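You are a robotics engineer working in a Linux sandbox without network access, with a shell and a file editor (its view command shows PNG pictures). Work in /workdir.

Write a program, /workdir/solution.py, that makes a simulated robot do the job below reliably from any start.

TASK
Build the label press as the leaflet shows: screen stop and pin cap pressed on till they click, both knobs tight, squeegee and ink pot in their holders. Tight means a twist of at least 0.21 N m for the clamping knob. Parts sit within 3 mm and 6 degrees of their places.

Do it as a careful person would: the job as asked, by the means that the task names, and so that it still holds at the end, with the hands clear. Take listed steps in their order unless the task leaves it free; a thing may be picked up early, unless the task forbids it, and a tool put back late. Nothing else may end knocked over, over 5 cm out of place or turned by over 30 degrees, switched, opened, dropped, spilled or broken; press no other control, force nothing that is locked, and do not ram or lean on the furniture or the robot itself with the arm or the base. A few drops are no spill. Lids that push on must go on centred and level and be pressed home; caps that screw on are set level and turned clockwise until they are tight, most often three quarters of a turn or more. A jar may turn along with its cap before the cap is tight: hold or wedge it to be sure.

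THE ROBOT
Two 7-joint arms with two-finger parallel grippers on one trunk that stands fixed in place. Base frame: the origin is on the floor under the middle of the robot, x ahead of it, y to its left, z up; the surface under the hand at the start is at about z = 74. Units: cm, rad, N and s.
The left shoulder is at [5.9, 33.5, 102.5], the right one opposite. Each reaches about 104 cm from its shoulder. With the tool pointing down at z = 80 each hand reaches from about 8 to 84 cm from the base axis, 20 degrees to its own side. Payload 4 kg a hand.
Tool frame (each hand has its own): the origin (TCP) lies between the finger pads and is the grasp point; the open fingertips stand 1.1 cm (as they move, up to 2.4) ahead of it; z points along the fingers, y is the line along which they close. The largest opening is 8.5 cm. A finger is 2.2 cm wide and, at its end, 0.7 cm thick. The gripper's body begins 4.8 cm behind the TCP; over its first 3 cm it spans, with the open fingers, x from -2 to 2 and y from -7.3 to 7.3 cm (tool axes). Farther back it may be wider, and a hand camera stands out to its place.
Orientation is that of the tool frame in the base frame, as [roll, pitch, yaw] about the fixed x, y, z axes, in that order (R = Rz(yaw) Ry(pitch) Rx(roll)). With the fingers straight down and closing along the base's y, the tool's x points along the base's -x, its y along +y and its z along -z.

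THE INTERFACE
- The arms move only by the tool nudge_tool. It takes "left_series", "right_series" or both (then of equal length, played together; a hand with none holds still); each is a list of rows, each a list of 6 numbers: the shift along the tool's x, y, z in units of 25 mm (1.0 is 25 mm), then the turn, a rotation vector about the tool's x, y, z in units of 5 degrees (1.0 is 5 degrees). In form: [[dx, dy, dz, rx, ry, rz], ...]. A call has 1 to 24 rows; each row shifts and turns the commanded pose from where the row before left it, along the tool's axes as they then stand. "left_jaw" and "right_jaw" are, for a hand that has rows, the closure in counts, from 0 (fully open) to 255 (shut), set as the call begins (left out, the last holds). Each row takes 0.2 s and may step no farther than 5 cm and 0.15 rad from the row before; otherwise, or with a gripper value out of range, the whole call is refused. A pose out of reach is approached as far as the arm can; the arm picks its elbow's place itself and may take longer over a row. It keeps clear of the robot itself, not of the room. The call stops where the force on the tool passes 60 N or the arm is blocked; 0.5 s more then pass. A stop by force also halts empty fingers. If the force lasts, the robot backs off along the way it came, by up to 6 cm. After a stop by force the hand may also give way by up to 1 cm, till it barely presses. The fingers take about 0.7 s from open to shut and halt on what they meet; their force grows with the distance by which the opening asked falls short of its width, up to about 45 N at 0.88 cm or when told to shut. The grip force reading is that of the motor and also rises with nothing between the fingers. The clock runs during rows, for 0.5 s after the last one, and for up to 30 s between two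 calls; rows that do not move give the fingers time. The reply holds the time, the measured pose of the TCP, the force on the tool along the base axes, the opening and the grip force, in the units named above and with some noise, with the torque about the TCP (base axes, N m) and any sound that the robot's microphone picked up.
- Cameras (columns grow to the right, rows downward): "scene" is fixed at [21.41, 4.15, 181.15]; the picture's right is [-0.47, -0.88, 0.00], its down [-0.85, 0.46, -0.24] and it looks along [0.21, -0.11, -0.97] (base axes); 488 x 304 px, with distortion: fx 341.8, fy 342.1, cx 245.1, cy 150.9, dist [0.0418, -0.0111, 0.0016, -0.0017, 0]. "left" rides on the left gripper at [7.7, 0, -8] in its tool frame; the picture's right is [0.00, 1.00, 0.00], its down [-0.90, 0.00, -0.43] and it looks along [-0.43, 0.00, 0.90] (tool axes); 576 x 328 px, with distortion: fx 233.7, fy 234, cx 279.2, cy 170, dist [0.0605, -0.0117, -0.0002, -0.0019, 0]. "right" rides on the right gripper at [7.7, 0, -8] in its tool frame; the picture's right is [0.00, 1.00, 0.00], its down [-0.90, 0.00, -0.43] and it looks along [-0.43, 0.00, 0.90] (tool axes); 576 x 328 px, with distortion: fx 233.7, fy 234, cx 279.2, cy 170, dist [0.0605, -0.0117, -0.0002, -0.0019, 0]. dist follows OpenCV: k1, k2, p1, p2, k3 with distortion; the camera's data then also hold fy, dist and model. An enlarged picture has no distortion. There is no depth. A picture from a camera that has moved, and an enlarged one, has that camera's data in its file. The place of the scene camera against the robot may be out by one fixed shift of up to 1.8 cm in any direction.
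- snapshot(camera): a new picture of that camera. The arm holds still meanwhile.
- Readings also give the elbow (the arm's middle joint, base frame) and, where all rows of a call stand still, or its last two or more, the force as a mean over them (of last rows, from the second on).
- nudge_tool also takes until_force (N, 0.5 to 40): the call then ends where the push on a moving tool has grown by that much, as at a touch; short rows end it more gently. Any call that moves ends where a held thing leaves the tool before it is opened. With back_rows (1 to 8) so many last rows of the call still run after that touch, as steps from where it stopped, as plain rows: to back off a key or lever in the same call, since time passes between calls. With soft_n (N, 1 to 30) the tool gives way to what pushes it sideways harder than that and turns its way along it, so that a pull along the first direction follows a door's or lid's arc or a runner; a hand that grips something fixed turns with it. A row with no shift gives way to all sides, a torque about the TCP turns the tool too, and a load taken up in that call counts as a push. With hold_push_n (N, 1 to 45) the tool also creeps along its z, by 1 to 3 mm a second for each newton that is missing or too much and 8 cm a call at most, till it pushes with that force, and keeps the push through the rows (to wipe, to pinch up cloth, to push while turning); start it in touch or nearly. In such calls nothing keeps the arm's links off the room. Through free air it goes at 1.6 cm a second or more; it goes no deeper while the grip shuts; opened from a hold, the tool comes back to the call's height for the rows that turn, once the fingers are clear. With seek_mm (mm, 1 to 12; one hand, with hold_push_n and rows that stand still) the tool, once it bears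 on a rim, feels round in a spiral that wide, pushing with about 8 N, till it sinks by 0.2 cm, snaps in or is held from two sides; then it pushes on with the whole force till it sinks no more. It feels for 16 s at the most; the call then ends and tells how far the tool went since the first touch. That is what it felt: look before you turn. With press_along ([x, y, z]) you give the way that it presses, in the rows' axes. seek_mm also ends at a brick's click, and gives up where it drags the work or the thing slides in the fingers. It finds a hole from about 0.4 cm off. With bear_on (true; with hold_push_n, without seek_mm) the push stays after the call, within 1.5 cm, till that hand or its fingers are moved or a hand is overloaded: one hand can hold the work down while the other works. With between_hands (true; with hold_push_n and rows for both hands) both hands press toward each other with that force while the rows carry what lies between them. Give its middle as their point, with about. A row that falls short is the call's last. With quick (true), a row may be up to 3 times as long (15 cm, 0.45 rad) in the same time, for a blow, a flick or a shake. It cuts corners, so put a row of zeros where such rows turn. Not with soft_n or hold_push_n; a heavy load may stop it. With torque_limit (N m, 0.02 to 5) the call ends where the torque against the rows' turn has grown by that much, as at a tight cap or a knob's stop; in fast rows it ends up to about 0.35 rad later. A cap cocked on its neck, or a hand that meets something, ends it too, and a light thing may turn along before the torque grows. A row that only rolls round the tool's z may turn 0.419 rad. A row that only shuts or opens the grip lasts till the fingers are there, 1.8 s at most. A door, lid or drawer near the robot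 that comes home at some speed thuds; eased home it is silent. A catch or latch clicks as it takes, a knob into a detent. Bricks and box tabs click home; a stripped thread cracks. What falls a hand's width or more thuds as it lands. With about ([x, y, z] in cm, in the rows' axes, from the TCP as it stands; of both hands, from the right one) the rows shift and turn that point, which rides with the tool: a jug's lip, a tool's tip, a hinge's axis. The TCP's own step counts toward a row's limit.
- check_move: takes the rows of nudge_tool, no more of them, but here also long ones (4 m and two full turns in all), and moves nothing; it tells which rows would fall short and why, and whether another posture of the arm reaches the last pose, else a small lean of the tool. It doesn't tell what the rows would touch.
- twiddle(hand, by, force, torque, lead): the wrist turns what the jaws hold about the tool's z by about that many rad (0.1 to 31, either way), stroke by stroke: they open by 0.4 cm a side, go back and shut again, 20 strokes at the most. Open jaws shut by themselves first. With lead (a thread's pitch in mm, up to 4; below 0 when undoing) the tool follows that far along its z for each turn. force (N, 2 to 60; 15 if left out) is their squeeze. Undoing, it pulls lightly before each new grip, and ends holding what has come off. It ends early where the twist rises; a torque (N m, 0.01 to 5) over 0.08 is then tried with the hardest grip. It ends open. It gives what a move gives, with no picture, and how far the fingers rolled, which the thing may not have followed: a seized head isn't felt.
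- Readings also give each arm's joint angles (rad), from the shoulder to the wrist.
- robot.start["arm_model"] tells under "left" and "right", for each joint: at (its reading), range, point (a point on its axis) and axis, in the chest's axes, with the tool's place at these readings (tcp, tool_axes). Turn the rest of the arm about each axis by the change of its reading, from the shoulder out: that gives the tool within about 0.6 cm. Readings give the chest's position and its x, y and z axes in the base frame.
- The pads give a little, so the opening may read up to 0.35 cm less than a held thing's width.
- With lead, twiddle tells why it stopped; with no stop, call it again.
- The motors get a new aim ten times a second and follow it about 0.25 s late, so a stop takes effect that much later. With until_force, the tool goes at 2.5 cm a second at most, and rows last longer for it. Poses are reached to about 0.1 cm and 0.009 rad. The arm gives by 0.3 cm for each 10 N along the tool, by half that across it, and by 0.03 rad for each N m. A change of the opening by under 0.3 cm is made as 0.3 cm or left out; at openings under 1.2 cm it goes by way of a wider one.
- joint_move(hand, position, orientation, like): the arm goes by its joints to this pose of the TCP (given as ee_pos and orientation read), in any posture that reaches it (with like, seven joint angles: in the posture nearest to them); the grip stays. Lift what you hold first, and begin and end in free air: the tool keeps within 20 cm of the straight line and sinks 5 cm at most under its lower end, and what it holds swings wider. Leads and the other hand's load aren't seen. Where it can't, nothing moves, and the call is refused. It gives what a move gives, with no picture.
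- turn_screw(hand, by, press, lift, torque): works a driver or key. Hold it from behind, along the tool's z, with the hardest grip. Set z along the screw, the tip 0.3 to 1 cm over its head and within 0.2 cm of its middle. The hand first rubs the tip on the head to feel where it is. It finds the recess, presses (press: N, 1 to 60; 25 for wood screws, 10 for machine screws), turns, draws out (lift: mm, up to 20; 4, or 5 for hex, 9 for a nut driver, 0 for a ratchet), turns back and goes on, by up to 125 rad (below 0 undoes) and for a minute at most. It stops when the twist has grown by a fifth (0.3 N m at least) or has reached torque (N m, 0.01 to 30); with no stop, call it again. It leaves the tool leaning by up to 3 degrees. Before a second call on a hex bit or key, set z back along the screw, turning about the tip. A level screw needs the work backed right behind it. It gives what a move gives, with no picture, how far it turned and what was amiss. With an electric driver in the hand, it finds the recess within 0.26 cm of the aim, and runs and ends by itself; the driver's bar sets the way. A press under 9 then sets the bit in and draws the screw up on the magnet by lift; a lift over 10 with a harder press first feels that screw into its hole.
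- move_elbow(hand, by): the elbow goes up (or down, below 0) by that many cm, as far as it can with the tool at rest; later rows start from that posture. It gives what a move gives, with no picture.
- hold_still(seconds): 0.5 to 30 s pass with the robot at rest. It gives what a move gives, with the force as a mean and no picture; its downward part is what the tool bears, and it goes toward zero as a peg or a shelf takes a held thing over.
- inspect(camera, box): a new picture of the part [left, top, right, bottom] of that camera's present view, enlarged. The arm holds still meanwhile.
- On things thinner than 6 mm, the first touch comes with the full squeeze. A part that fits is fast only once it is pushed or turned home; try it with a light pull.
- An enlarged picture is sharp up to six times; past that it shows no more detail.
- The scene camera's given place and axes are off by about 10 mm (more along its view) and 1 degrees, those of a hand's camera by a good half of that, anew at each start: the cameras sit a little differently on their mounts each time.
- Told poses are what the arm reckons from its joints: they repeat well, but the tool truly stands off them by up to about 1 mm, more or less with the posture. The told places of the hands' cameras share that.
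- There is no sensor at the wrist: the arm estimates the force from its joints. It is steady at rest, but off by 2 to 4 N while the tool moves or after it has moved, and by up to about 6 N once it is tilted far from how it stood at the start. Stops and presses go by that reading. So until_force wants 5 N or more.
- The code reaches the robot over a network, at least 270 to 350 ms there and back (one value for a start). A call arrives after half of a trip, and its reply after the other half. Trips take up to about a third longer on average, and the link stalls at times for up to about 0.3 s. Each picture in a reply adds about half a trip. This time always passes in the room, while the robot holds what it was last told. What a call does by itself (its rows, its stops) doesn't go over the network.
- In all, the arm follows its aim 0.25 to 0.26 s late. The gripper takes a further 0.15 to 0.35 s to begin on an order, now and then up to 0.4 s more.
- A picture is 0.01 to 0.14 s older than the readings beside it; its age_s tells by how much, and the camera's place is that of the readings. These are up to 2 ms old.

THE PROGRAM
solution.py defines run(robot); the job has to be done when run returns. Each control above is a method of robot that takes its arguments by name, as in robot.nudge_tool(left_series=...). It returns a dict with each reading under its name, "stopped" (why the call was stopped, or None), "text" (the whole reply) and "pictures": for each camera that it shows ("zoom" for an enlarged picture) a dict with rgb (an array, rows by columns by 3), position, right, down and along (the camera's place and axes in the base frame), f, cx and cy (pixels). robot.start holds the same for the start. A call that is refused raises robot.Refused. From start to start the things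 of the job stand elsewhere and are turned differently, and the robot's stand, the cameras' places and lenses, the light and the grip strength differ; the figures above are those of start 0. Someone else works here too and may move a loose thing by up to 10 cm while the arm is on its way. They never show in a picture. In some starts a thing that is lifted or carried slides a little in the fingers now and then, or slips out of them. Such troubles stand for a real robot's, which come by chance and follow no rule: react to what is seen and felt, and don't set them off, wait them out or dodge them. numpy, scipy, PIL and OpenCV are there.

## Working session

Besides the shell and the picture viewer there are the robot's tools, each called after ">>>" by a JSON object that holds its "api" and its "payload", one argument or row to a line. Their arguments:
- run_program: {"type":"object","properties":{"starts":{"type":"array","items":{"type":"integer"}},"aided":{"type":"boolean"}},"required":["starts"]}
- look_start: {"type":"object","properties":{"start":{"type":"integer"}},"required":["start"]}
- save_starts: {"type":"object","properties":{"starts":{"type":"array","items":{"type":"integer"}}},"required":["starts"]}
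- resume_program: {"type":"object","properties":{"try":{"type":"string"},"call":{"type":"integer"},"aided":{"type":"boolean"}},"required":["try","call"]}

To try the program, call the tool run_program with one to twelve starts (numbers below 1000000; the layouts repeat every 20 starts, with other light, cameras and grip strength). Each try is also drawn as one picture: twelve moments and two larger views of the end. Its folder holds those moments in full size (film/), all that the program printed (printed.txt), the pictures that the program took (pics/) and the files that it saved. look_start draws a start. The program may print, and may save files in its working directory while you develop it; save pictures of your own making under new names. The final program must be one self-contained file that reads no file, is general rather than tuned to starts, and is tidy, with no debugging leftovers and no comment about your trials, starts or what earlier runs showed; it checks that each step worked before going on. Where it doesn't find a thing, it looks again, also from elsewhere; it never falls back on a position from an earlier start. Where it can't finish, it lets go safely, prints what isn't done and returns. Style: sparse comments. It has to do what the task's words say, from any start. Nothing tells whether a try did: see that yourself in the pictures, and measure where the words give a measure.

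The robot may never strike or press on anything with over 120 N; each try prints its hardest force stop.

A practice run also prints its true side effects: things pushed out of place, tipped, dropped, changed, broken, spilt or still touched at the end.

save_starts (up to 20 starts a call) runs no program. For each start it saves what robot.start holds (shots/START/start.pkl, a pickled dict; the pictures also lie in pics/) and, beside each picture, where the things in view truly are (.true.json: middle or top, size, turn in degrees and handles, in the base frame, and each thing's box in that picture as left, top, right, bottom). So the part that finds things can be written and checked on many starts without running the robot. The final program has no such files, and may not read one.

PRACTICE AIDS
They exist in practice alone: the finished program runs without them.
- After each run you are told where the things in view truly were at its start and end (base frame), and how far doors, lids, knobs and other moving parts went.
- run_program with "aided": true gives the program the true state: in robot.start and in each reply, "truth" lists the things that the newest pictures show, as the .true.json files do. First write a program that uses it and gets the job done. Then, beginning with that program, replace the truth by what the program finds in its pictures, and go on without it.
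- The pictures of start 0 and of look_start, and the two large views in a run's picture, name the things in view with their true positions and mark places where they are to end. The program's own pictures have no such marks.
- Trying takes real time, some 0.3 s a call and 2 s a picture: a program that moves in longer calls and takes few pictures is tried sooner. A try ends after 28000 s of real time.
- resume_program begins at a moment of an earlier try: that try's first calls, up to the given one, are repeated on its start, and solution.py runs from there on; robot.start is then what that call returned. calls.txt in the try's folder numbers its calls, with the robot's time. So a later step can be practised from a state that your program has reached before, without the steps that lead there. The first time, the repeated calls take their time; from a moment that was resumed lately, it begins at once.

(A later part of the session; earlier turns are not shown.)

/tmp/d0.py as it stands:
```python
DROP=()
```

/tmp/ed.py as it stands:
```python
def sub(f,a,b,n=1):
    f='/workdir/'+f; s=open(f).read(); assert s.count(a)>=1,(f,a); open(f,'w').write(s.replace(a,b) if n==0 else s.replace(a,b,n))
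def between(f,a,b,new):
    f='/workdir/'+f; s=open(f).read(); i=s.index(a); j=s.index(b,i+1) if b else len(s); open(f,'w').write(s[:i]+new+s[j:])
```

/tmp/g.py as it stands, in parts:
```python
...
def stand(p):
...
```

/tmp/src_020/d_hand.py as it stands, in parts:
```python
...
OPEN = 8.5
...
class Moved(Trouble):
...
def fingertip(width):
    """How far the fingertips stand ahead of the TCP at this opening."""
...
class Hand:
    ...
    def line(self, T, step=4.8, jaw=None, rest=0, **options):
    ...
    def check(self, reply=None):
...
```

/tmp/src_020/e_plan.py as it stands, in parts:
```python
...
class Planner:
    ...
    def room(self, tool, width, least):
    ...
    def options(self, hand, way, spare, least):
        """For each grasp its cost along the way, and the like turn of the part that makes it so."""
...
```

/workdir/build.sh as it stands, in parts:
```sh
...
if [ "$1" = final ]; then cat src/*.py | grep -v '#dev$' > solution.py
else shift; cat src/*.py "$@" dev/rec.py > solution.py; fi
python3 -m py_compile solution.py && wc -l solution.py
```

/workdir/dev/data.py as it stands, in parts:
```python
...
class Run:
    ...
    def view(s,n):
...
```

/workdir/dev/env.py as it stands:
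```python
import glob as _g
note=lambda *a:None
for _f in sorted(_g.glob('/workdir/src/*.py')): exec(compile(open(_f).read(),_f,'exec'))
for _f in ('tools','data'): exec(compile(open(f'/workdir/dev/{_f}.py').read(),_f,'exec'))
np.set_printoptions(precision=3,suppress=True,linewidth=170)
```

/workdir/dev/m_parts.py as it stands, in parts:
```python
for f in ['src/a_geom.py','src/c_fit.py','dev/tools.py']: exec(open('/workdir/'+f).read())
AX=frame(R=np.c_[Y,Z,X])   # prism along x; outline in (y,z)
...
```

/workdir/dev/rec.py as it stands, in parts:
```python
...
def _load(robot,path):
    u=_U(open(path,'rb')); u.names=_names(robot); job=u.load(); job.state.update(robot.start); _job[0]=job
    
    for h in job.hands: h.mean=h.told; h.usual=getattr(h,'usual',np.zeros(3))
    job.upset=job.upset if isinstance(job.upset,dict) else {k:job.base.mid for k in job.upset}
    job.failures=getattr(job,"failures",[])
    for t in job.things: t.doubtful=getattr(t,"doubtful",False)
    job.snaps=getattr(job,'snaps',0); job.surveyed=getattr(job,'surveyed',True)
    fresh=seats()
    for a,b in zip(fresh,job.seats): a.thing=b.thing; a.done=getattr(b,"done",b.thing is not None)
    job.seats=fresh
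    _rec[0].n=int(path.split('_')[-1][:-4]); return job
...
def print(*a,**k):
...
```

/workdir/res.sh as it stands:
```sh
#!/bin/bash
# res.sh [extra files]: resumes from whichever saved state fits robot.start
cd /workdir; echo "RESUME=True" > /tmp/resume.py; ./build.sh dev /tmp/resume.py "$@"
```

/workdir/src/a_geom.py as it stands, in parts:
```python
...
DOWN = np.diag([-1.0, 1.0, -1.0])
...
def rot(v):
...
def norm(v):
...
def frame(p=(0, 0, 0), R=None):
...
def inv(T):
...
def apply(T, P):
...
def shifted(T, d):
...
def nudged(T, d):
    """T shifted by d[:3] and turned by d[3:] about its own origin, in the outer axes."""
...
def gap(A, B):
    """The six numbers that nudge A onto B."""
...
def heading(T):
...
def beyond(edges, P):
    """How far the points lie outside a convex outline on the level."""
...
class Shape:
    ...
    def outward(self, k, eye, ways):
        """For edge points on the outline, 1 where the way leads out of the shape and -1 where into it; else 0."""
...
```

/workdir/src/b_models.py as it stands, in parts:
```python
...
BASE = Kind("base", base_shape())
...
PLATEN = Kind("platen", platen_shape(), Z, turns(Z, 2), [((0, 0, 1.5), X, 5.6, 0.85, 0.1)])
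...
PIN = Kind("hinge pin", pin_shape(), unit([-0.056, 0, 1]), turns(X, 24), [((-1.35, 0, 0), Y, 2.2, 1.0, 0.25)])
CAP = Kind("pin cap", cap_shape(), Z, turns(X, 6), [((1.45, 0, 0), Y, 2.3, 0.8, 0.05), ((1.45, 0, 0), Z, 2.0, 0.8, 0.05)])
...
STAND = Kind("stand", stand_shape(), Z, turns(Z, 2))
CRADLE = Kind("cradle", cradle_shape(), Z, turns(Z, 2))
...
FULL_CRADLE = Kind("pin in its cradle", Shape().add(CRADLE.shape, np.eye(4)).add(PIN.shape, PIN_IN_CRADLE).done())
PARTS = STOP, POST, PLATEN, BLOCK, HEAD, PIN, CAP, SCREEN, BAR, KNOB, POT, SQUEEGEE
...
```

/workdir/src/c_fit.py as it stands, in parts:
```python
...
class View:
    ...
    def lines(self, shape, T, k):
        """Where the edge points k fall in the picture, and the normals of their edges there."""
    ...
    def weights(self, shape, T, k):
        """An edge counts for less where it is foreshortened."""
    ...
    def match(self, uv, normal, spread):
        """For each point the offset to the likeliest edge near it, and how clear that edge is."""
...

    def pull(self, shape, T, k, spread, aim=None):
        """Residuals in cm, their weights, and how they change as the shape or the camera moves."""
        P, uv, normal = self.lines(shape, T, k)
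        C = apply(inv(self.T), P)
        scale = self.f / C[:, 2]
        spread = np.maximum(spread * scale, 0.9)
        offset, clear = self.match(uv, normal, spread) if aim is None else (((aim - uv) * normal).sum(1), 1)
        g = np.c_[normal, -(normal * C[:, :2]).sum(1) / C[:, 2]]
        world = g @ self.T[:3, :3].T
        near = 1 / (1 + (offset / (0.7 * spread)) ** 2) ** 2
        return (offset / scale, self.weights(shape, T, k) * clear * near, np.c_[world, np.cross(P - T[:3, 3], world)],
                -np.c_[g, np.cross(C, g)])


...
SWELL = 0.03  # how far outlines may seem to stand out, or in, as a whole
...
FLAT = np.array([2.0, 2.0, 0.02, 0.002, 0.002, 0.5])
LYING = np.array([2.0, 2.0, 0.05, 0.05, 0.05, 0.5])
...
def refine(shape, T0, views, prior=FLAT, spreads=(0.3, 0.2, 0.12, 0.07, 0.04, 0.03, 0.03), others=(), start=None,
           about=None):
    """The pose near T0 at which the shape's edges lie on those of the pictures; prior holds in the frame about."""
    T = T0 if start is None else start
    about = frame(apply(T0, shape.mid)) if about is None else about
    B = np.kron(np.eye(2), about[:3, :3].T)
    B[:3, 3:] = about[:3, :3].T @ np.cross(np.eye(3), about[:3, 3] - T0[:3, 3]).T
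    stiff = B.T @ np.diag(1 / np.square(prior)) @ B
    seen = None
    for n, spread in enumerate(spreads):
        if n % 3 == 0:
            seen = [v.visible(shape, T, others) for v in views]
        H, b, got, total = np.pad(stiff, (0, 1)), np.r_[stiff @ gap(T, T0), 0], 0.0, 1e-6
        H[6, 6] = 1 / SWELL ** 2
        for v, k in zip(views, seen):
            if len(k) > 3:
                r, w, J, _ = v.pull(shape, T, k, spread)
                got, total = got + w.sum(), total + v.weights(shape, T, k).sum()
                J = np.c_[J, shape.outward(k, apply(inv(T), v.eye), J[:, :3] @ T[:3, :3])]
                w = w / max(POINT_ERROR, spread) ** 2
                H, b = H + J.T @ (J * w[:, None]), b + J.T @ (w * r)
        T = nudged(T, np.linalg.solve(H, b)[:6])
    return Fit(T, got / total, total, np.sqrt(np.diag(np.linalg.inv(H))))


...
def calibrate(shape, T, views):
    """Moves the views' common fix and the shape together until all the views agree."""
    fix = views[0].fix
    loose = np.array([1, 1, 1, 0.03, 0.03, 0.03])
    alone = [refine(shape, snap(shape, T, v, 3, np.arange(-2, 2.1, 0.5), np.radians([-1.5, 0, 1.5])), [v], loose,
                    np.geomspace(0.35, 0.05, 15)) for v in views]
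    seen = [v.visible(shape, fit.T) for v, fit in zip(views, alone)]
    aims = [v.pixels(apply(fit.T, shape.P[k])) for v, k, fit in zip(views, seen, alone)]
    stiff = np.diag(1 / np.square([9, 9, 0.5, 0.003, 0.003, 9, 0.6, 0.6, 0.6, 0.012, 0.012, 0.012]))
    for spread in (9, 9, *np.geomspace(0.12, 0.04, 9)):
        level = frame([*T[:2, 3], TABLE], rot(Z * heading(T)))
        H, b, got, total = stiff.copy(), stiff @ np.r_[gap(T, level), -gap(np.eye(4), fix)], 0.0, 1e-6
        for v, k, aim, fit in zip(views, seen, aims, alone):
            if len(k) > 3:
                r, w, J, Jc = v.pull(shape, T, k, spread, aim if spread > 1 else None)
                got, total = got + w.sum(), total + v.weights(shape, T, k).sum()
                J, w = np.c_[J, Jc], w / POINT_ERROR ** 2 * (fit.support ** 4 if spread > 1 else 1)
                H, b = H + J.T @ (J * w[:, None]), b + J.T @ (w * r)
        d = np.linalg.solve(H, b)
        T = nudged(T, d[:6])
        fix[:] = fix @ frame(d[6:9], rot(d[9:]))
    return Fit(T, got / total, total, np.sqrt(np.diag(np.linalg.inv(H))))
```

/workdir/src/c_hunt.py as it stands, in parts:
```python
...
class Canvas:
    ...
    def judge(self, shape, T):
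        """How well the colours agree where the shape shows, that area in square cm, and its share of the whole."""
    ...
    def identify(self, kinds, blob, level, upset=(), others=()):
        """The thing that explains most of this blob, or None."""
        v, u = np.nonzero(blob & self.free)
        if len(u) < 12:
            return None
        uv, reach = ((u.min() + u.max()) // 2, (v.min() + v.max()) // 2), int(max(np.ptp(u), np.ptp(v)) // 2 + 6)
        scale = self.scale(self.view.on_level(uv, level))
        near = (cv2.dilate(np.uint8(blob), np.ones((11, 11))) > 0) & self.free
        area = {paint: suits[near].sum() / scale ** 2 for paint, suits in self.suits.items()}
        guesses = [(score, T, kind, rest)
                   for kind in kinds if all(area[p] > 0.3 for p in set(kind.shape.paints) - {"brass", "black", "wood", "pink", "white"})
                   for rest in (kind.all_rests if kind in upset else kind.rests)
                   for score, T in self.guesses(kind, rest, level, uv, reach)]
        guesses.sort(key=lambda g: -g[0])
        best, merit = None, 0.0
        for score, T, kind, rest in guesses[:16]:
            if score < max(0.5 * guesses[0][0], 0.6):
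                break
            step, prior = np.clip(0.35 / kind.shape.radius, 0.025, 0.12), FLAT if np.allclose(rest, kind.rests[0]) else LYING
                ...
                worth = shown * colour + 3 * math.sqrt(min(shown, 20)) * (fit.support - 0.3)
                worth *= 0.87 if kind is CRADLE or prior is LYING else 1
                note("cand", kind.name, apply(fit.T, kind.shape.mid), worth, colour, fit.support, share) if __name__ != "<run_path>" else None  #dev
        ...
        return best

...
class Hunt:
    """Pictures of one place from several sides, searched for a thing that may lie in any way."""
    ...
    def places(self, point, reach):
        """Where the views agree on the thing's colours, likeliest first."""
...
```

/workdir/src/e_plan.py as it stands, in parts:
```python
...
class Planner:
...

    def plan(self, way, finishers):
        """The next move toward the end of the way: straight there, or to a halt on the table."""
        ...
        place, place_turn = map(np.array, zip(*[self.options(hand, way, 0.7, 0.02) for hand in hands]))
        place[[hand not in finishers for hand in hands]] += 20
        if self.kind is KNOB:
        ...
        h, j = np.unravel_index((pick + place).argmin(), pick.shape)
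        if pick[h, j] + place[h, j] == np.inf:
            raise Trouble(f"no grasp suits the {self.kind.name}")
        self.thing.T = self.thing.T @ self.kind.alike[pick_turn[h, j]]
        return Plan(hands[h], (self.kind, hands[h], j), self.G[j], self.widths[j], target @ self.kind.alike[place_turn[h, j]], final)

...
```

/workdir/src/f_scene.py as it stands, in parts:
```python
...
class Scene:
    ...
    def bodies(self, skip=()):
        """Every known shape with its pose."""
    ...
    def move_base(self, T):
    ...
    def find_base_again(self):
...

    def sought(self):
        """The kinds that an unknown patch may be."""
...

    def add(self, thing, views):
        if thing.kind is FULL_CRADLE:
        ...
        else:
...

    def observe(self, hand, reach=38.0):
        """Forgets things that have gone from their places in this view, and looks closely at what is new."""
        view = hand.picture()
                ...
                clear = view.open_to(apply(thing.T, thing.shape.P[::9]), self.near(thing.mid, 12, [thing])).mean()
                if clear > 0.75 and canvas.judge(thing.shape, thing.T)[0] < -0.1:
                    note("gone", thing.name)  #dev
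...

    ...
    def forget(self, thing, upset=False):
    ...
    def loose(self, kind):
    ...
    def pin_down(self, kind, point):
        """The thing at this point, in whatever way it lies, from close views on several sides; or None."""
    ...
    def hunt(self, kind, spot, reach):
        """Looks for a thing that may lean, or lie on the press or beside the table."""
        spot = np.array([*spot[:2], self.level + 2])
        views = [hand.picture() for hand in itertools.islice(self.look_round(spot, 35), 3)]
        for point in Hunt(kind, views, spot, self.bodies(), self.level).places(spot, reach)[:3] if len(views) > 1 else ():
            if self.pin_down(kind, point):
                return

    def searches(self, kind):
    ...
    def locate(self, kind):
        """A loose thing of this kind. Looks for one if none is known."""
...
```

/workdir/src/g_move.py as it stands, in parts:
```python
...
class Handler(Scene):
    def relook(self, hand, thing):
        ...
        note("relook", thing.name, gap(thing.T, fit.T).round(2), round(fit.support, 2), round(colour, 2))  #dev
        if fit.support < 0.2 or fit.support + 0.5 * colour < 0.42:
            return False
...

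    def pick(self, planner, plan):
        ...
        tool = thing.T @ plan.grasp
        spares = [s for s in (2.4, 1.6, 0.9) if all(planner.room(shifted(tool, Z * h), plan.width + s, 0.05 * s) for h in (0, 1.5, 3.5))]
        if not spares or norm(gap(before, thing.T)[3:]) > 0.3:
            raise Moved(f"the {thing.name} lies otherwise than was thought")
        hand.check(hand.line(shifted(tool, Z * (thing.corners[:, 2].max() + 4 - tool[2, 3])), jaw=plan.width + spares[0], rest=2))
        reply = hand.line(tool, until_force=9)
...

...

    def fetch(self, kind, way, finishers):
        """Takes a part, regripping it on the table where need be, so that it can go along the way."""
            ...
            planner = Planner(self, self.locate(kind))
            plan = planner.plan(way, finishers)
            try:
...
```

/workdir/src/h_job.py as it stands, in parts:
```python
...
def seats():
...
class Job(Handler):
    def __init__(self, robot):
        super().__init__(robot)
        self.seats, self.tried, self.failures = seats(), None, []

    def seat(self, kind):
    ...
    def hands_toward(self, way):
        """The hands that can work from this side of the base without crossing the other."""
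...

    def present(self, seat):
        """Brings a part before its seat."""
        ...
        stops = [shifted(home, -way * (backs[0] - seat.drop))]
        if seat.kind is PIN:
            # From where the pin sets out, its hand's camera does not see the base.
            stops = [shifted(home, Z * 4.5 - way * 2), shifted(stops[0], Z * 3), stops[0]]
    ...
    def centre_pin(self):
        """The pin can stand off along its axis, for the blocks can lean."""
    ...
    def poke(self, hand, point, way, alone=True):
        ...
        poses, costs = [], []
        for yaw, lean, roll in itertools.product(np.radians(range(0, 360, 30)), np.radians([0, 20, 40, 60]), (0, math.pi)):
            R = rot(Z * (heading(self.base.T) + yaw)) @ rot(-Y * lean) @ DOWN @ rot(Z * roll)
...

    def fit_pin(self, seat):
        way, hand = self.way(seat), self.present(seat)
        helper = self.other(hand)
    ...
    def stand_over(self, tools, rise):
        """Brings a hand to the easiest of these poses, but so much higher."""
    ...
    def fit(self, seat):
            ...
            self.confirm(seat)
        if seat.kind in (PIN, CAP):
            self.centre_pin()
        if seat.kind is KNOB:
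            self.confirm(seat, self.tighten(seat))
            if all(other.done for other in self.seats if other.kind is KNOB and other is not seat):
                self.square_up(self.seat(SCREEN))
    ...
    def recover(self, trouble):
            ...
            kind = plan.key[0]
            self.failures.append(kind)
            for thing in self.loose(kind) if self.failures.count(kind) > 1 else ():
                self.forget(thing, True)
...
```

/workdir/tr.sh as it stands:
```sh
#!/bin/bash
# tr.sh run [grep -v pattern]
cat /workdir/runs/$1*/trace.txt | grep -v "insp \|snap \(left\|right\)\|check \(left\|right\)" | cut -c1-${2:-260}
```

View /workdir/view/a.png

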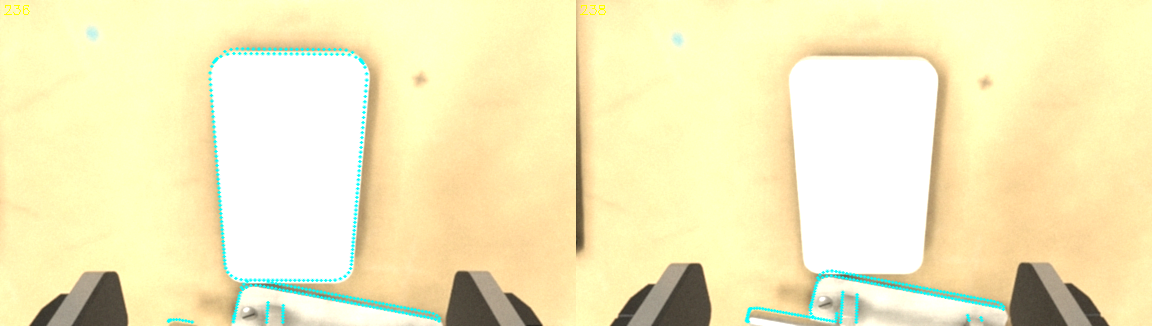

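```bash
cd /workdir; cp -r src /tmp/src_021; cat > /tmp/p1.py <<'EOF'
exec(open('/tmp/ed.py').read())
f='src/c_fit.py'
sub(f,'''    def pull(self, shape, T, k, spread, aim=None):
        """Residuals in cm, their weights, and how they change as the shape or the camera moves."""
        P, uv, normal = self.lines(shape, T, k)
        C = apply(inv(self.T), P)
        scale = self.f / C[:, 2]
        spread = np.maximum(spread * scale, 0.9)
        offset, clear = self.match(uv, normal, spread) if aim is None else (((aim - uv) * normal).sum(1), 1)
        g = np.c_[normal, -(normal * C[:, :2]).sum(1) / C[:, 2]]
        world = g @ self.T[:3, :3].T
        near = 1 / (1 + (offset / (0.7 * spread)) ** 2) ** 2
        return (offset / scale, self.weights(shape, T, k) * clear * near, np.c_[world, np.cross(P - T[:3, 3], world)],
                -np.c_[g, np.cross(C, g)])
''','''    def pull(self, shape, T, k, spread, aim=None, swell=0.0):
        """Residuals in cm, their weights, and how they change as the shape moves or swells, or the camera moves."""
        P, uv, normal = self.lines(shape, T, k)
        C = apply(inv(self.T), P)
        scale = self.f / C[:, 2]
        g = np.c_[normal, -(normal * C[:, :2]).sum(1) / C[:, 2]]
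        world = g @ self.T[:3, :3].T
        out = shape.outward(k, apply(inv(T), self.eye), world @ T[:3, :3])
        uv, spread = uv + normal * (swell * out * scale)[:, None], np.maximum(spread * scale, 0.9)
        offset, clear = self.match(uv, normal, spread) if aim is None else (((aim - uv) * normal).sum(1), 1)
        near = 1 / (1 + (offset / (0.7 * spread)) ** 2) ** 2
        return (offset / scale, self.weights(shape, T, k) * clear * near, np.c_[world, np.cross(P - T[:3, 3], world), out],
                -np.c_[g, np.cross(C, g)])
''')
sub(f,'''    seen = None
    for n, spread''','''    seen, swell = None, 0.0
    for n, spread''')
sub(f,"np.r_[stiff @ gap(T, T0), 0], 0.0, 1e-6","np.r_[stiff @ gap(T, T0), -swell / SWELL ** 2], 0.0, 1e-6")
sub(f,'''v.pull(shape, T, k, spread)
                got, total = got + w.sum(), total + v.weights(shape, T, k).sum()
                J = np.c_[J, shape.outward(k, apply(inv(T), v.eye), J[:, :3] @ T[:3, :3])]
''','''v.pull(shape, T, k, spread, swell=swell)
                got, total = got + w.sum(), total + v.weights(shape, T, k).sum()
''')
sub(f,'''        T = nudged(T, np.linalg.solve(H, b)[:6])
''','''        d = np.linalg.solve(H, b)
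        T, swell = nudged(T, d[:6]), np.clip(swell + d[6], -0.02, 0.1)
''')
sub(f,"J, w = np.c_[J, Jc], w","J, w = np.c_[J[:, :6], Jc], w")
EOF
python3 /tmp/p1.py; cat dev/t_id2.py; cat > /tmp/t_pl.py <<'EOF'
exec(open('dev/env.py').read())
R=Run('021_start113')
v=R.view(236); m=[m for m in R.marks.values() if m['n']==236][0] if hasattr(R,'marks') else R.by[236]
T=[T for n,T,f in m['things'] if n=='platen'][0]
fit=refine(PLATEN.shape,T,[v],FLAT); print(gap(T,fit.T),fit.support)
EOF
sed -n 1,40p dev/data.py
```

```text
exec(open('dev/env.py').read()); exec(open('dev/truth.py').read())
from multiprocessing import Pool
ONLY=[NAMES[n] for n in NAMES if any(a in n for a in sys.argv[2].split(','))] if len(sys.argv)>2 else None
def one(d):
    R=Run(d); k=int(d.split('start')[1]); L=layout(k); out=[]
    ns=[]
    for l in R.trace:
        if l.startswith('plan'): break
        p=l.split()
        if l.startswith('tune left'): ns=[]
        if len(p)>2 and p[2]=='insp': ns.append(int(p[1]))
    for n in ns:
        if n not in R.by: continue
        v=R.view(n); c=v.on_level((v.w/2,v.h/2),75.5)
        kind,at,t=min(L,key=lambda x:norm((x[1]-c)[:2]))
        if norm((at-c)[:2])>4 or kind in(BASE,LEAFLET) or (ONLY and kind not in ONLY): continue
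        if any(norm(apply(T,kk.shape.mid)-at)<1.5 for kk,T,f in v.things): continue
        bodies=[(kk.shape,T) for kk,T,f in v.things]; lv=v.mark['level']
        cv=Canvas(v,at,7,bodies,v.mark['top'])
        r=kind.shape.radius+0.5
        area=np.zeros(cv.free.shape,np.uint8); cv2.fillConvexPoly(area,cv2.convexHull(np.int32(cv.view.pixels(at+np.c_[circle(r,16),np.zeros(16)]))),1); area=area>0
        patch=np.any([b&area for b in cv.blobs(lv,0.8)]+[area&False],0)
        rows=[]
        global note
        note=lambda *a: rows.append(a[1:]) if a[0]=='cand' else None
        th=cv.identify([*PARTS,STAND,CRADLE,FULL_CRADLE],patch,lv,PARTS if 'U' in sys.argv[1] else (),[b for b in bodies if norm(apply(b[1],b[0].mid)-at)<10+b[0].radius])
        want=FULL_CRADLE if kind is PIN else kind
        good=[x for x in rows if x[0]==want.name and norm((x[1]-at)[:2])<0.7 and abs(x[1][2]-at[2])<0.35+0.5*(kind is PIN)]
        bad=[x for x in rows if not any(x is g for g in good) and (x[0]!=want.name or abs(x[1][2]-at[2])>0.35+0.5*(kind is PIN))]
        g=max(good,key=lambda x:x[2],default=None); b=max(bad,key=lambda x:x[2],default=None)
        ok=th is not None and th.kind is want and norm((th.mid-at)[:2])<0.7 and abs(th.mid[2]-at[2])<0.35+0.5*(kind is PIN)
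        out.append((d,n,want.name,ok,th and th.name,g and g[2:],b and (b[0],*b[2:])))
    return out
if __name__=='__main__':
    ds=[os.path.basename(d) for d in sorted(glob.glob('runs/*_start*')) if os.path.exists(d+'/marks.pkl') and os.path.exists(d+'/trace.txt') and int(d[5:8])>=8 and 'tune left' in open(d+'/trace.txt').read()] if (os:=__import__('os')) else 0
    res=sum(Pool(2).map(one,ds,1),[]); pickle.dump(res,open('/tmp/id2.pkl','wb'))
    f=lambda t: t and ' '.join(x if isinstance(x,str) else '%.2f'%x for x in t)
    for r in res:
        if not r[3] or (r[6] and r[5] and r[6][1]>0.8*r[5][0]): print(r[0],r[1],r[2],r[3],'->',r[4],'| good',f(r[5]),'| rival',f(r[6]))
    print(sum(r[3] for r in res),'of',len(res))
    for name in sorted({r[2] for r in res}):
        G=np.array([r[5] for r in res if r[2]==name and r[5]])
        if len(G): print('%-18s n%3d colour %s support %s share %s'%(name,len(G),*[np.percentile(G[:,i],[0,10,50]).round(2) for i in(1,2,3)]))
import pickle,glob,sys,time
sys.path.insert(0,'/workdir')
from mont import mont
def decode(p):
    return {**p,'rgb':cv2.imdecode(p['rgb'],1)}
def load_log(d):
    log=pickle.load(open(d+'/log.pkl','rb'))
    for name,kw,rep in log:
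        if isinstance(rep,dict): rep['pictures']={c:decode(p) for c,p in rep.get('pictures',{}).items()}
    return log
def shots_of(log):
    """list of dict(hand,pic,kind,rep,kw)"""
    out=[]; st={}
    for n,(name,kw,rep) in enumerate(log):
        if not isinstance(rep,dict): continue
        st={**st,**rep}
        for c,p in rep['pictures'].items():
            out.append(dict(hand=kw.get('camera',c),pic=p,kind=name,rep=st,kw=kw,n=n))
    return out
SURVEYS=sorted(glob.glob('/workdir/runs/00[67]_start*'),key=lambda s:int(s.split('start')[1]))
def save(name,ims,cols,scale=1,labels=None):
    cv2.imwrite('/workdir/view/'+name,mont(ims,cols,scale,labels))
KINDS={k.name:k for k in (*PARTS,BASE,LEAFLET,STAND,CRADLE)}
class Run:
    def __init__(s,name):
        s.d=glob.glob('/workdir/runs/'+name)[0]; s.log=pickle.load(open(s.d+'/log.pkl','rb')); s.marks=pickle.load(open(s.d+'/marks.pkl','rb'))
        s.by={m['n']:i for i,m in s.marks.items()}; s.trace=open(s.d+'/trace.txt').read().split('\n')
    def state(s,i):
        for name,kw,rep in s.log[i::-1]:
            if isinstance(rep,dict) and 'left_opening' in rep: return rep
    def view(s,n):
        i=s.by[n]; m=s.marks[i]; name,kw,rep=s.log[i]; h=kw['camera']
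        v=View(decode(list(rep['pictures'].values())[0]),m['fix'][h],m['tint'][h]); v.mount=m['mount'][h]
        v.told=m.get('offset',{}).get(h,np.eye(4))@v.told; v.st=s.state(i); v.fingers=[finger_shape(round(v.st[h+'_opening'],1))]
        v.things=[(KINDS[a],T,f) for a,T,f in m['things']]; v.hand=h; v.mark=m
        v.held=(KINDS[m['held'][h][0]],v.tool@m['held'][h][1]) if h in m['held'] else None
        return v
    def before(s,word):
        """call numbers of the last picture before each trace line that starts with word"""
        out=[]; last=None
```

```bash
cd /workdir; cat > /tmp/p2.py <<'EOF'
exec(open('/tmp/ed.py').read())
f='src/c_hunt.py'
sub(f,'''        """The thing that explains most of this blob, or None."""''','''        """The thing that explains most of this blob, or None. kinds tells how likely each is."""''')
sub(f,"worth *= 0.87 if kind is CRADLE or prior is LYING else 1","worth *= kinds[kind] * (0.87 if prior is LYING else 1)")
f='src/f_scene.py'
between(f,'    def sought(self):','    def add(self, thing, views):','''    def surplus(self, kind):
        return sum(thing.kind is kind for thing in self.things) - kind.count

    def sought(self):
        """The kinds that an unknown patch may be, and how likely: one that is known may have been moved."""
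        kinds = {kind: 1 if self.surplus(kind) < 0 else 0.8 for kind in PARTS if self.surplus(kind) < 0 or self.loose(kind)}
        for kind, like, odds in ((STAND, STAND, 1), (CRADLE, CRADLE, 0.87), (FULL_CRADLE, CRADLE, 1)):
            if self.surplus(like) < 0:
                kinds[kind] = odds
        return kinds

''')
sub(f,'''        """Forgets things that have gone from their places in this view, and looks closely at what is new."""''',
'''        """Forgets things in this view that have gone or are known twice, and looks closely at what is new."""''')
sub(f,"if clear > 0.75 and canvas.judge(thing.shape, thing.T)[0] < -0.1:","if clear > 0.75 and (canvas.judge(thing.shape, thing.T)[0] < -0.1 or self.surplus(thing.kind) > 0):")
sub(f,'''        for point in Hunt(kind, views, spot, self.bodies(), self.level).places(spot, reach)[:3] if len(views) > 1 else ():
            if self.pin_down(kind, point):
                return
''','''        places = Hunt(kind, views, spot, self.bodies(), self.level).places(spot, reach) if len(views) > 1 else ()
        for point in [P for P in places if beyond(self.top, P) < 1 or (P[0] < 22 and abs(P[1]) < 45)][:3]:
            if self.pin_down(kind, point):
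                return
''')
sub(f,'''or lie on the press or beside the table."""''','''or lie on the press or on the robot's stand."""''')
f='src/e_plan.py'
sub(f,"def plan(self, way, finishers):","def plan(self, way, handicaps):")
sub(f,"place[[hand not in finishers for hand in hands]] += 20","place += np.array(handicaps)[:, None]")
sub(f,'''        if pick[h, j] + place[h, j] == np.inf:
''','''        if pick[h, j] + place[h, j] == np.inf:
            self.job.forget(self.thing, True)
''')
f='src/g_move.py'
sub(f,"if fit.support < 0.2 or fit.support","if fit.support < (0.2 if colour < 0.85 else 0.06) or fit.support")
sub(f,'''        spares = [s for s in (2.4, 1.6, 0.9) if all(planner.room(shifted(tool, Z * h), plan.width + s, 0.05 * s) for h in (0, 1.5, 3.5))]
        if not spares or norm(gap(before, thing.T)[3:]) > 0.3:
            raise Moved(f"the {thing.name} lies otherwise than was thought")
''','''        free = list(itertools.takewhile(lambda s: all(planner.room(shifted(tool, Z * h), plan.width + s, 0.04) for h in (0, 1.5, 3.5)),
                                        (0.9, 1.6, 2.4, 3.2, 4.0)))
        if not free or norm(gap(before, thing.T)[3:]) > 0.3:
            raise Moved(f"the {thing.name} lies otherwise than was thought")
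        jaw = plan.width + max(0.9, 0.6 * free[-1])
''')
sub(f,"plan.width + spares[0]","jaw",0)
sub(f,"def fetch(self, kind, way, finishers):","def fetch(self, kind, way, handicaps):")
sub(f,"planner.plan(way, finishers)","planner.plan(way, handicaps)")
f='src/h_job.py'
between(f,'    def present(self, seat):','        if seat.kind is PIN:\n            # From','''    def approach(self, seat):
        """The poses that the part passes on its way in."""
        goal, way = self.goal(seat), self.way(seat)
        backs = seat.depth + 2, seat.depth / 2 + 0.5, seat.drop
        return [shifted(goal, -way * backs[0] + Z * 3), *(shifted(goal, -way * back) for back in backs)]

    def present(self, seat):
        """Brings a part before its seat."""
        way = self.way(seat)
        handicaps = [20 * (hand not in self.hands_toward(-way)) + 3 * max(0, self.failures.count((seat.kind, hand)) - 1) for hand in self.hands]
        plan = self.fetch(seat.kind, self.approach(seat), handicaps)
        hand = plan.hand
        home = plan.target @ inv(hand.grip)
        stops = [shifted(home, -way * (seat.depth + 2 - seat.drop))]
''')
sub(f,"np.radians([0, 20, 40, 60]), (0, math.pi)):","np.radians([0, 20, 40, 60]), np.radians(range(0, 360, 90))):")
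sub(f,'''            self.failures.append(kind)
            for thing in self.loose(kind) if self.failures.count(kind) > 1 else ():''','''            self.failures.append((kind, plan.hand))
            for thing in self.loose(kind) if self.failures.count((kind, plan.hand)) > 1 else ():''')
sub(f,'''    def fit_pin(self, seat):
        way, hand''','''    def slide_base(self, way, by):
        """Pushes on the edge of the base with the open fingers."""
        edge = apply(self.base.T, (0, 3, 0.3 + fingertip(OPEN))) - way * (BASE.shape.high[0] + 1.1)
        tools = [frame(edge - way * 0.7, rot(Z * (heading(self.base.T) + yaw)) @ DOWN) for yaw in (0, math.pi)]
        hand = self.stand_over(tools, 11)
        hand.check(hand.line(shifted(hand.T, -Z * 11), 2, until_force=10))
        hand.line(shifted(hand.T, way * (by + 0.7)), 0.4, until_force=40)
        by = max(0, (hand.T[:3, 3] - edge) @ way)
        self.move_base(shifted(self.base.T, way * by))
        self.slid += by * (way @ self.base.T[:3, 0])
        hand.line(shifted(hand.T, -way * 0.7))
        hand.line(shifted(hand.T, Z * 11), 2.5)
        self.find_base_again()

    def clear_way(self, seat):
        """Slides the base along, should the leaflet stand where the pin has to set out."""
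        planner, way = Planner(self, self.locate(PIN)), self.way(seat)
        for by in np.arange(0, 10, 0.5):
            start = [shifted(T, way * by) for T in self.approach(seat)[:2]]
            if any(planner.options(hand, start, 0.7, 0.02)[0].min() < np.inf for hand in self.hands_toward(-way)):
                return self.slide_base(way, by + 1) if by else None

    def fit_pin(self, seat):
        self.clear_way(seat)
        way, hand''')
sub(f,'''        if seat.kind in (PIN, CAP):
            self.centre_pin()
''','''        if seat.kind in (PIN, CAP):
            self.centre_pin()
        if seat.kind is CAP and self.slid > 3:
            self.slide_base(self.way(seat), self.slid - 1)
''')
sub(f,"self.seats, self.tried, self.failures = seats(), None, []","self.seats, self.tried, self.failures, self.slid = seats(), None, [], 0.0")
f='dev/rec.py'
sub(f,'job.failures=getattr(job,"failures",[])','job.failures=getattr(job,"failures",[]); job.slid=getattr(job,"slid",0.0)')
sub('dev/t_id2.py','[*PARTS,STAND,CRADLE,FULL_CRADLE]','{**dict.fromkeys([*PARTS,STAND,FULL_CRADLE],1),CRADLE:0.87}')
EOF
python3 /tmp/p2.py; grep -n "identify(" /tmp/idshow.py; cat > /tmp/t_pl.py <<'EOF'
exec(open('dev/env.py').read())
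R=Run('021_start113')
v=R.view(236); T=[T for k,T,f in v.things if k is PLATEN][0]
fit=refine(PLATEN.shape,T,[v],FLAT); print(gap(T,fit.T),fit.support)
EOF
python3 /tmp/t_pl.py; time OMP_NUM_THREADS=1 python3 dev/t_id2.py N 2>&1 | grep -v 009_start40 | tail -40
```

```text
11:    th=cv.identify([*PARTS,STAND,CRADLE,FULL_CRADLE],patch,lv,PARTS if 'U' in sys.argv[1] else (),[b for b in bodies if norm(apply(b[1],b[0].mid)-at)<10+b[0].radius])
[ 0.09   0.09   0.007  0.    -0.001 -0.   ] 0.7392222916453837
020_start103 125 press head True -> press head | good 57.66 0.89 0.49 1.00 | rival platen 47.07 0.71 0.49 1.00
020_start107 96 pin in its cradle True -> pin in its cradle | good 37.42 0.87 0.20 1.00 | rival cradle 31.44 0.90 0.49 1.00
020_start108 122 press head True -> press head | good 49.56 0.75 0.48 1.00 | rival platen 41.17 0.64 0.31 1.00
021_start113 107 clamp bar True -> clamp bar | good 25.16 0.70 0.77 1.00 | rival ink pot 21.83 0.89 0.66 1.00
021_start115 118 press head True -> press head | good 50.80 0.75 0.49 1.00 | rival platen 43.86 0.66 0.44 1.00
365 of 376
clamp bar          n 25 colour [0.64 0.73 0.77] support [0.43 0.59 0.76] share [1. 1. 1.]
hinge block        n 52 colour [0.25 0.73 0.82] support [0.45 0.52 0.65] share [0.55 0.89 1.  ]
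ink pot            n 26 colour [0.67 0.73 0.88] support [0.33 0.45 0.52] share [1. 1. 1.]
knob               n 51 colour [0.51 0.59 0.63] support [0.53 0.54 0.61] share [0.9 1.  1. ]
pin cap            n 26 colour [0.47 0.51 0.59] support [0.5  0.53 0.58] share [1. 1. 1.]
pin in its cradle  n 27 colour [0.76 0.8  0.87] support [0.2  0.32 0.41] share [0.52 1.   1.  ]
platen             n 27 colour [0.83 0.87 0.92] support [0.59 0.7  0.87] share [0.99 1.   1.  ]
platen post        n 28 colour [0.47 0.55 0.72] support [0.26 0.34 0.5 ] share [0.57 0.96 1.  ]
press head         n 26 colour [0.57 0.69 0.76] support [0.37 0.38 0.49] share [1. 1. 1.]
screen             n 26 colour [0.6  0.69 0.75] support [0.65 0.67 0.79] share [1. 1. 1.]
screen stop        n 26 colour [0.49 0.67 0.7 ] support [0.43 0.5  0.59] share [1. 1. 1.]
squeegee           n 26 colour [0.28 0.66 0.8 ] support [0.4  0.46 0.56] share [0.94 1.   1.  ]
real	1m31.004s
user	2m55.925s
sys	0m0.829s
```

```bash
cd /workdir; sed -i 's/kinds = {kind: 1 if self.surplus(kind) < 0 else 0.8 for/kinds = {kind: 1 if self.surplus(kind) < 0 else 0.9 for/' src/f_scene.py; sed -i 's/\[\*PARTS,STAND,CRADLE,FULL_CRADLE\]/{**dict.fromkeys([*PARTS,STAND,FULL_CRADLE],1),CRADLE:0.87}/' /tmp/idshow.py; ./res.sh /tmp/d0.py dev/drop.py; cat dev/drop.py; grep CHECKP runs/021_start114/trace.txt | tr '\n' ' '; grep -n "^389\|^ *389" runs/021_start112/calls.txt | cut -c1-100; tail -3 runs/021_start112/calls.txt | cut -c1-100
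```

```text
2648 solution.py

_dropped=set()
_fetch=Handler.fetch
def _fetch2(self,kind,way,finishers):
    plan=_fetch(self,kind,way,finishers)
    rng=np.random.default_rng(int(abs(self.base.T[0,3])*1000)+PARTS.index(kind)+17*len(_dropped))
    if kind not in _dropped and kind.name in DROP:
        _dropped.add(kind); hand=plan.hand
        spot=apply(self.base.T,(rng.uniform(-15,15),rng.uniform(-15,12),0))
        T=shifted(hand.T,np.r_[(spot-hand.load.mean(0))[:2],TABLE+9.8-hand.load[:,2].min()])
        try: hand.travel(T)
        except Dropped: raise
        except Trouble: pass
        note('DROP',kind.name,hand.load.mean(0).round(1))
        hand.set_jaw(OPEN); hand.set_jaw(0); hand.check()
    return plan
Handler.fetch=_fetch2
_add=Scene.add
def _add2(self,thing,views):
    out=_add(self,thing,views)
    t=_truth(self.state)
    if t and self.surveyed:
        c=[x for x in t if _NAMES.get(x['name']) is thing.kind]
        if c:
            x=min(c,key=lambda x:norm(x['centre']-thing.mid)); note('  truth',x['centre'],x['yaw'],x['tilt'],'err',(thing.mid-x['centre']).round(2))
    return out
Scene.add=_add2
CHECKPOINT 0 CHECKPOINT 142 CHECKPOINT 174 CHECKPOINT 182 CHECKPOINT 238 CHECKPOINT 264 CHECKPOINT 293 CHECKPOINT 319 CHECKPOINT 346 CHECKPOINT 396 CHECKPOINT 414 CHECKPOINT 437 CHECKPOINT 495 CHECKPOINT 549 CHECKPOINT 601 CHECKPOINT 653 389:389 664.6 s inspect
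390 671.3 s check_move
391 674.8 s nudge_tool
392 675.2 s snapshot
```

>>> {"api": "resume_program", "payload": {
  "try": "021_start112",
  "call": 389,
  "aided": true
}}

```text
start 112: the program crashed; ended at 671 s after 0 calls; force stops 0; side effects: none; picture: runs/022_start112/film.png
truly, at the start (base frame, cm): press base middle [44.6, -16.5, 77.3], turned -171.0 degrees; platen post middle [44.8, 11.7, 76.0], turned 64.0 degrees; label platen middle [49.1, 28.8, 75.0], turned 17.0 degrees; hinge block middle [52.1, 1.6, 77.7], turned 35.0 degrees; hinge block middle [30.1, -35.0, 77.7], turned 108.0 degrees; press head middle [54.0, -48.1, 75.7], turned 120.0 degrees; hinge pin middle [51.4, 13.4, 76.4], turned 0.0 degrees; printing screen middle [31.8, -60.8, 74.7], turned -159.0 degrees; clamp bar middle [23.3, 36.2, 74.5], turned 178.0 degrees; squeegee middle [33.8, 31.9, 74.9], turned -70.0 degrees; white ink pot middle [34.1, 21.8, 76.0], turned -58.0 degrees; pin cap middle [50.8, -35.0, 75.0], turned 75.0 degrees; screen stop middle [33.5, 38.7, 74.9], turned -172.0 degrees; clamping knob middle [56.6, -36.9, 75.1], turned 91.0 degrees; clamping knob middle [27.5, -21.0, 75.1], turned 80.0 degrees; leaflet middle [73.6, -6.9, 87.3], turned -89.0 degrees
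truly, at the end (base frame, cm): press base middle [44.6, -16.5, 77.3], turned -171.0 degrees; platen post middle [44.0, -13.0, 77.3], turned 99.0 degrees; label platen middle [44.8, -16.6, 77.5], turned -171.0 degrees; hinge block middle [51.5, -26.1, 78.4], turned 9.0 degrees; hinge block middle [40.9, -27.7, 78.4], turned 10.0 degrees; press head middle [45.6, -24.2, 81.1], turned -165.0 degrees; hinge pin middle [51.4, 13.4, 76.4], turned 0.0 degrees; printing screen middle [31.8, -60.8, 74.7], turned -159.0 degrees; clamp bar middle [23.3, 36.2, 74.5], turned 178.0 degrees; squeegee middle [33.7, 31.6, 74.9], turned -70.0 degrees; white ink pot middle [34.1, 21.8, 76.0], turned -58.0 degrees; pin cap middle [50.8, -35.0, 75.0], turned 75.0 degrees; screen stop middle [42.9, -5.9, 77.4], turned -172.0 degrees; clamping knob middle [56.6, -36.9, 75.1], turned 91.0 degrees; clamping knob middle [27.5, -21.0, 75.1], turned 80.0 degrees; leaflet middle [73.6, -6.9, 87.3], turned -89.0 degrees
Traceback (most recent call last):
  File "solution.py", line 2623, in run
    path=next(f for f in sorted(glob.glob('/workdir/runs/*/state_*.pkl'),reverse=True) if fits(f)); note('RESUMED',path)
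StopIteration
```

>>> {"api": "resume_program", "payload": {
  "try": "021_start114",
  "call": 396,
  "aided": true
}}

```text
start 114: the program ran to its end; ended at 1808 s after 546 calls; force stops 0; side effects: none; picture: runs/023_start114/film.png
truly, at the start (base frame, cm): press base middle [39.6, -21.4, 77.3], turned 179.0 degrees; platen post middle [44.3, -2.9, 76.0], turned -75.0 degrees; label platen middle [33.4, 7.7, 75.0], turned 1.0 degrees; hinge block middle [40.6, 15.3, 77.7], turned -8.0 degrees; hinge block middle [54.0, -50.2, 77.7], turned 175.0 degrees; press head middle [55.0, -62.3, 75.7], turned 64.0 degrees; hinge pin middle [56.4, 8.4, 76.4], turned 0.0 degrees; printing screen middle [35.1, -56.2, 74.7], turned -67.0 degrees; clamp bar middle [61.2, 11.4, 74.5], turned 96.0 degrees; squeegee middle [49.7, 25.8, 74.9], turned -84.0 degrees; white ink pot middle [50.7, -3.7, 76.0], turned -164.0 degrees; pin cap middle [44.0, -41.8, 75.0], turned 63.0 degrees; screen stop middle [57.5, -12.3, 74.9], turned -133.0 degrees; clamping knob middle [34.0, -41.5, 75.1], turned -90.0 degrees; clamping knob middle [25.6, -40.9, 75.1], turned -144.0 degrees; leaflet middle [78.7, -12.5, 87.3], turned -85.0 degrees
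truly, at the end (base frame, cm): press base middle [39.6, -21.4, 77.3], turned 179.0 degrees; hinge block middle [33.9, -31.7, 78.4], turned 179.0 degrees; hinge block middle [44.6, -32.0, 78.4], turned 179.0 degrees; press head middle [39.3, -29.9, 80.9], turned 178.0 degrees; hinge pin middle [39.7, -31.9, 80.4], turned 89.0 degrees; printing screen middle [39.6, -19.9, 80.7], turned 179.0 degrees; clamp bar middle [39.3, -28.5, 80.9], turned -2.0 degrees; squeegee middle [49.7, 25.8, 74.9], turned -84.0 degrees; white ink pot middle [30.8, -16.2, 76.7], turned 83.0 degrees; pin cap middle [31.9, -31.7, 80.4], turned 89.0 degrees; screen stop middle [39.8, -10.7, 77.4], turned 60.0 degrees; clamping knob middle [36.3, -28.4, 82.6], turned 84.0 degrees; clamping knob middle [42.3, -28.6, 82.6], turned 78.0 degrees
the pin cap lies otherwise than was thought
the fingers can't get there to push
the fingers can't get there to push
the pin cap lies otherwise than was thought
the screen is no longer where it lay
no grasp suits the squeegee
no grasp suits the squeegee
no grasp suits the squeegee
no grasp suits the squeegee
no grasp suits the squeegee
no grasp suits the squeegee
no grasp suits the squeegee
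Stopping: no grasp suits the squeegee
Not done: squeegee
# worst 42.54 platen post unseen; platen unseen; pin cap [ 0.1  -0.02 -0.2 ] t0 y0; clamp bar [ 0.13  0.11 -0.15] t0 y-1; squeegee [  0.32 -42.43  -3.1 ] t0 y7
# real 1104 s, waiting 1040 s; robot 1807 s
```

```bash
cd /workdir; ./tr.sh 023_start114 170 | grep -v "^ # [0-9]* [0-9.]* \(nudge\|joint\|move_\|twidd\)" | grep -v "^register\|^regard\|^line up\|^short\|^head\|^mouth\|^TRUE" | head -120
```

```text
RESUMED /workdir/runs/021_start114/state_396.pkl
CHECKPOINT 396
plan pin cap [ 0 52] [80 16] [inf 0.5]
relook pin cap [ 0.14 0.1 0. -0. 0. 0. ] 0.54 0.61
PRINT the pin cap lies otherwise than was thought
plan pin cap [ 0 52] [80 16] [inf 0.5]
relook pin cap [-0.09 -0.21 0. 0. -0. -0. ] 0.53 0.48
PRINT the fingers can't get there to push
CHECKPOINT 414
plan pin cap [ 0 60] [80 16] [inf 0.5]
relook pin cap [-0.04 0.03 0. -0. -0. -0. ] 0.55 0.52
PRINT the fingers can't get there to push
CHECKPOINT 437
hint [ 48.8 -44. 74.9]
found pin cap [ 48.99 -43.96 74.91] 179 [ 0. -0. 1.] 1.35
 truth [49.0, -43.9, 75.0] -1.0 90 err [-0.01 -0.06 -0.09]
hunt pin cap [ 48.97 -43.97 74.99] [-0. 0. 1.] 0.7 0.61
found pin cap [ 48.97 -43.97 74.99] -1 [-0. 0. 1.] 0.0
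 truth [49.0, -43.9, 75.0] -1.0 90 err [-0.03 -0.07 -0.01]
plan pin cap [ 0 60] [80 16] [ inf 3.76]
relook pin cap [ 0.02 -0.03 0. 0. 0. -0. ] 0.75 0.59
PRINT the pin cap lies otherwise than was thought
plan pin cap [ 0 60] [80 16] [inf 3.8]
relook pin cap [ 0.02 0.05 -0. 0. 0. 0. ] 0.61 0.62
squeeze 8.0
squeeze 12.0
ease 6.4
ease 4.0
ease 2.2
examine pin cap [ 0.022 0.043 -0.057 0. -0.013 0.007] 0.54 263 0.84 5.7
examine hinge pin [-0.01 -0.092 -0.069 -0. -0.01 0.006] 0.56 163 0.86 4.5
examine hinge pin [ 0.038 -0.055 -0.041 -0. -0.001 0.017] 0.65 125 0.79 4.0
centre pin [-0.01 0.04]
CHECKPOINT 534
plan screen [0 6] [10 14] [inf 0.]
relook screen [ 0.18 -0.71 0. -0. 0. -0.01] 0.08 -0.24
PRINT the screen is no longer where it lay
hint [ 32.4 -62.1 74.9]
found screen [ 33.32 -60.7 74.6 ] -66 [-0. 0. 1.] 1.54
 truth [33.3, -60.7, 74.7] -66.0 0 err [ 0.02 0. -0.1 ]
plan screen [0 6] [10 14] [inf 0.]
relook screen [ 0.03 -0.07 0.03 0. 0. -0. ] 0.75 0.74
examine screen [-0.021 -0.084 -0.04 0.002 0. -0.002] 0.66 774 0.72 222.6
CHECKPOINT 571
plan clamp bar [8 8] [0 2] [ inf 0.76]
relook clamp bar [ 0.09 -0.05 0. 0. 0. -0. ] 0.8 0.79
examine clamp bar [ 0.053 0. -0.025 0.002 0. -0.003] 0.68 328 0.91 18.7
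CHECKPOINT 597
plan knob [42 42] [0 6] [inf inf]
relay 0.38 [41.9 9. 73.9] [0. 0. 1.]
relook knob [0.04 0.01 0. 0. 0. 0.01] 0.72 0.82
plan knob [48 48] [0 6] [inf 0.]
relook knob [-0.11 -0.07 0. -0. 0. -0.01] 0.6 0.64
examine knob [-0.155 0.108 0.156 -0.005 -0.001 0. ] 0.48 179 0.83 7.2
examine knob [-0.041 0.113 -0.074 0.006 0.002 0. ] 0.41 180 0.82 7.3
CHECKPOINT 672
plan knob [15 48] [6 6] [ inf 0.47]
relook knob [ 0.13 -0.02 -0. -0. -0. -0. ] 0.65 0.62
examine knob [ 0.06 -0.057 0.112 -0.002 -0.004 0. ] 0.54 183 0.89 7.2
examine knob [ 0.02 0.077 -0.092 -0.004 0. 0. ] 0.64 183 0.81 7.3
square [-0.059 0.112 -0.027 0.001 -0.002 0.001] 0.8 653
examine hinge pin [-0.039 0.045 -0.069 -0. -0.011 -0.007] 0.52 163 0.85 4.6
examine hinge pin [-0.019 0.02 -0.028 -0. -0.003 0.003] 0.56 133 0.78 4.1
centre pin [-0.04 -0.02]
CHECKPOINT 745
plan ink pot [64 64] [64 56] [0. 0.2]
relook ink pot [ 0.13 -0.09 -0. -0. -0. 0. ] 0.58 0.94
examine ink pot [-0.017 0.04 -0.051 -0.002 0.003 0. ] 0.64 128 0.98 13.9
CHECKPOINT 774
plan squeegee [92 36] [38 50] [inf inf]
PRINT no grasp suits the squeegee
CHECKPOINT 774
hint [49.6 25.8 74.8]
found squeegee [49.62 25.67 74.81] 125 [ 1. 0. -0.] 1.67
 truth [49.7, 25.8, 74.9] -84.0 90 err [-0.08 -0.13 -0.09]
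hunt squeegee [49.64 25.73 74.84] [ 1. 0. -0.02] 0.63 0.65
found squeegee [49.64 25.73 74.84] 107 [ 1. 0. -0.02] 0.0
 truth [49.7, 25.8, 74.9] -84.0 90 err [-0.06 -0.07 -0.06]
plan squeegee [90 36] [38 50] [inf inf]
PRINT no grasp suits the squeegee
CHECKPOINT 799
hint [49.6 25.7 74.8]
found squeegee [49.62 25.69 74.81] 111 [ 1. 0. -0.] 1.67
 truth [49.7, 25.8, 74.9] -84.0 90 err [-0.08 -0.11 -0.09]
hunt squeegee [49.66 25.73 74.81] [ 1. 0.01 -0.02] 0.49 0.65
found squeegee [49.66 25.73 74.81] 114 [ 1. 0.01 -0.02] 0.0
 truth [49.7, 25.8, 74.9] -84.0 90 err [-0.04 -0.07 -0.09]
plan squeegee [88 36] [38 50] [inf inf]
PRINT no grasp suits the squeegee
CHECKPOINT 827
hint [49.7 25.7 74.8]
found squeegee [49.61 25.68 74.81] 133 [ 1. 0. -0.] 1.68
 truth [49.7, 25.8, 74.9] -84.0 90 err [-0.09 -0.12 -0.09]
hunt squeegee [49.65 25.71 74.79] [ 1. 0. -0.02] 0.56 0.65
found squeegee [49.65 25.71 74.79] 104 [ 1. 0. -0.02] 0.0
 truth [49.7, 25.8, 74.9] -84.0 90 err [-0.05 -0.09 -0.11]
plan squeegee [80 36] [38 50] [inf inf]
PRINT no grasp suits the squeegee
CHECKPOINT 855
hint [49.6 25.7 74.8]
found squeegee [49.63 25.7 74.81] 132 [ 1. 0. -0.] 1.67
 truth [49.7, 25.8, 74.9] -84.0 90 err [-0.07 -0.1 -0.09]
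hunt squeegee [49.65 25.73 74.79] [ 1. 0. -0.02] 0.59 0.65
found squeegee [49.65 25.73 74.79] 97 [ 1. 0. -0.02] 0.0
 truth [49.7, 25.8, 74.9] -84.0 90 err [-0.05 -0.07 -0.11]
plan squeegee [88 36] [38 50] [inf inf]
PRINT no grasp suits the squeegee
CHECKPOINT 883
hint [49.6 25.7 74.8]
found squeegee [49.63 25.68 74.81] 133 [ 1. 0. -0.] 1.68
 truth [49.7, 25.8, 74.9] -84.0 90 err [-0.07 -0.12 -0.09]
hunt squeegee [49.65 25.72 74.82] [ 1. 0. -0.03] 0.54 0.66
found squeegee [49.65 25.72 74.82] 106 [ 1. 0. -0.03] 0.0
 truth [49.7, 25.8, 74.9] -84.0 90 err [-0.05 -0.08 -0.08]
plan squeegee [86 36] [38 50] [inf inf]
PRINT no grasp suits the squeegee
CHECKPOINT 911
hint [49.6 25.7 74.8]
found squeegee [49.62 25.69 74.81] 127 [ 1. 0. -0.] 1.67
 truth [49.7, 25.8, 74.9] -84.0 90 err [-0.08 -0.11 -0.09]
```

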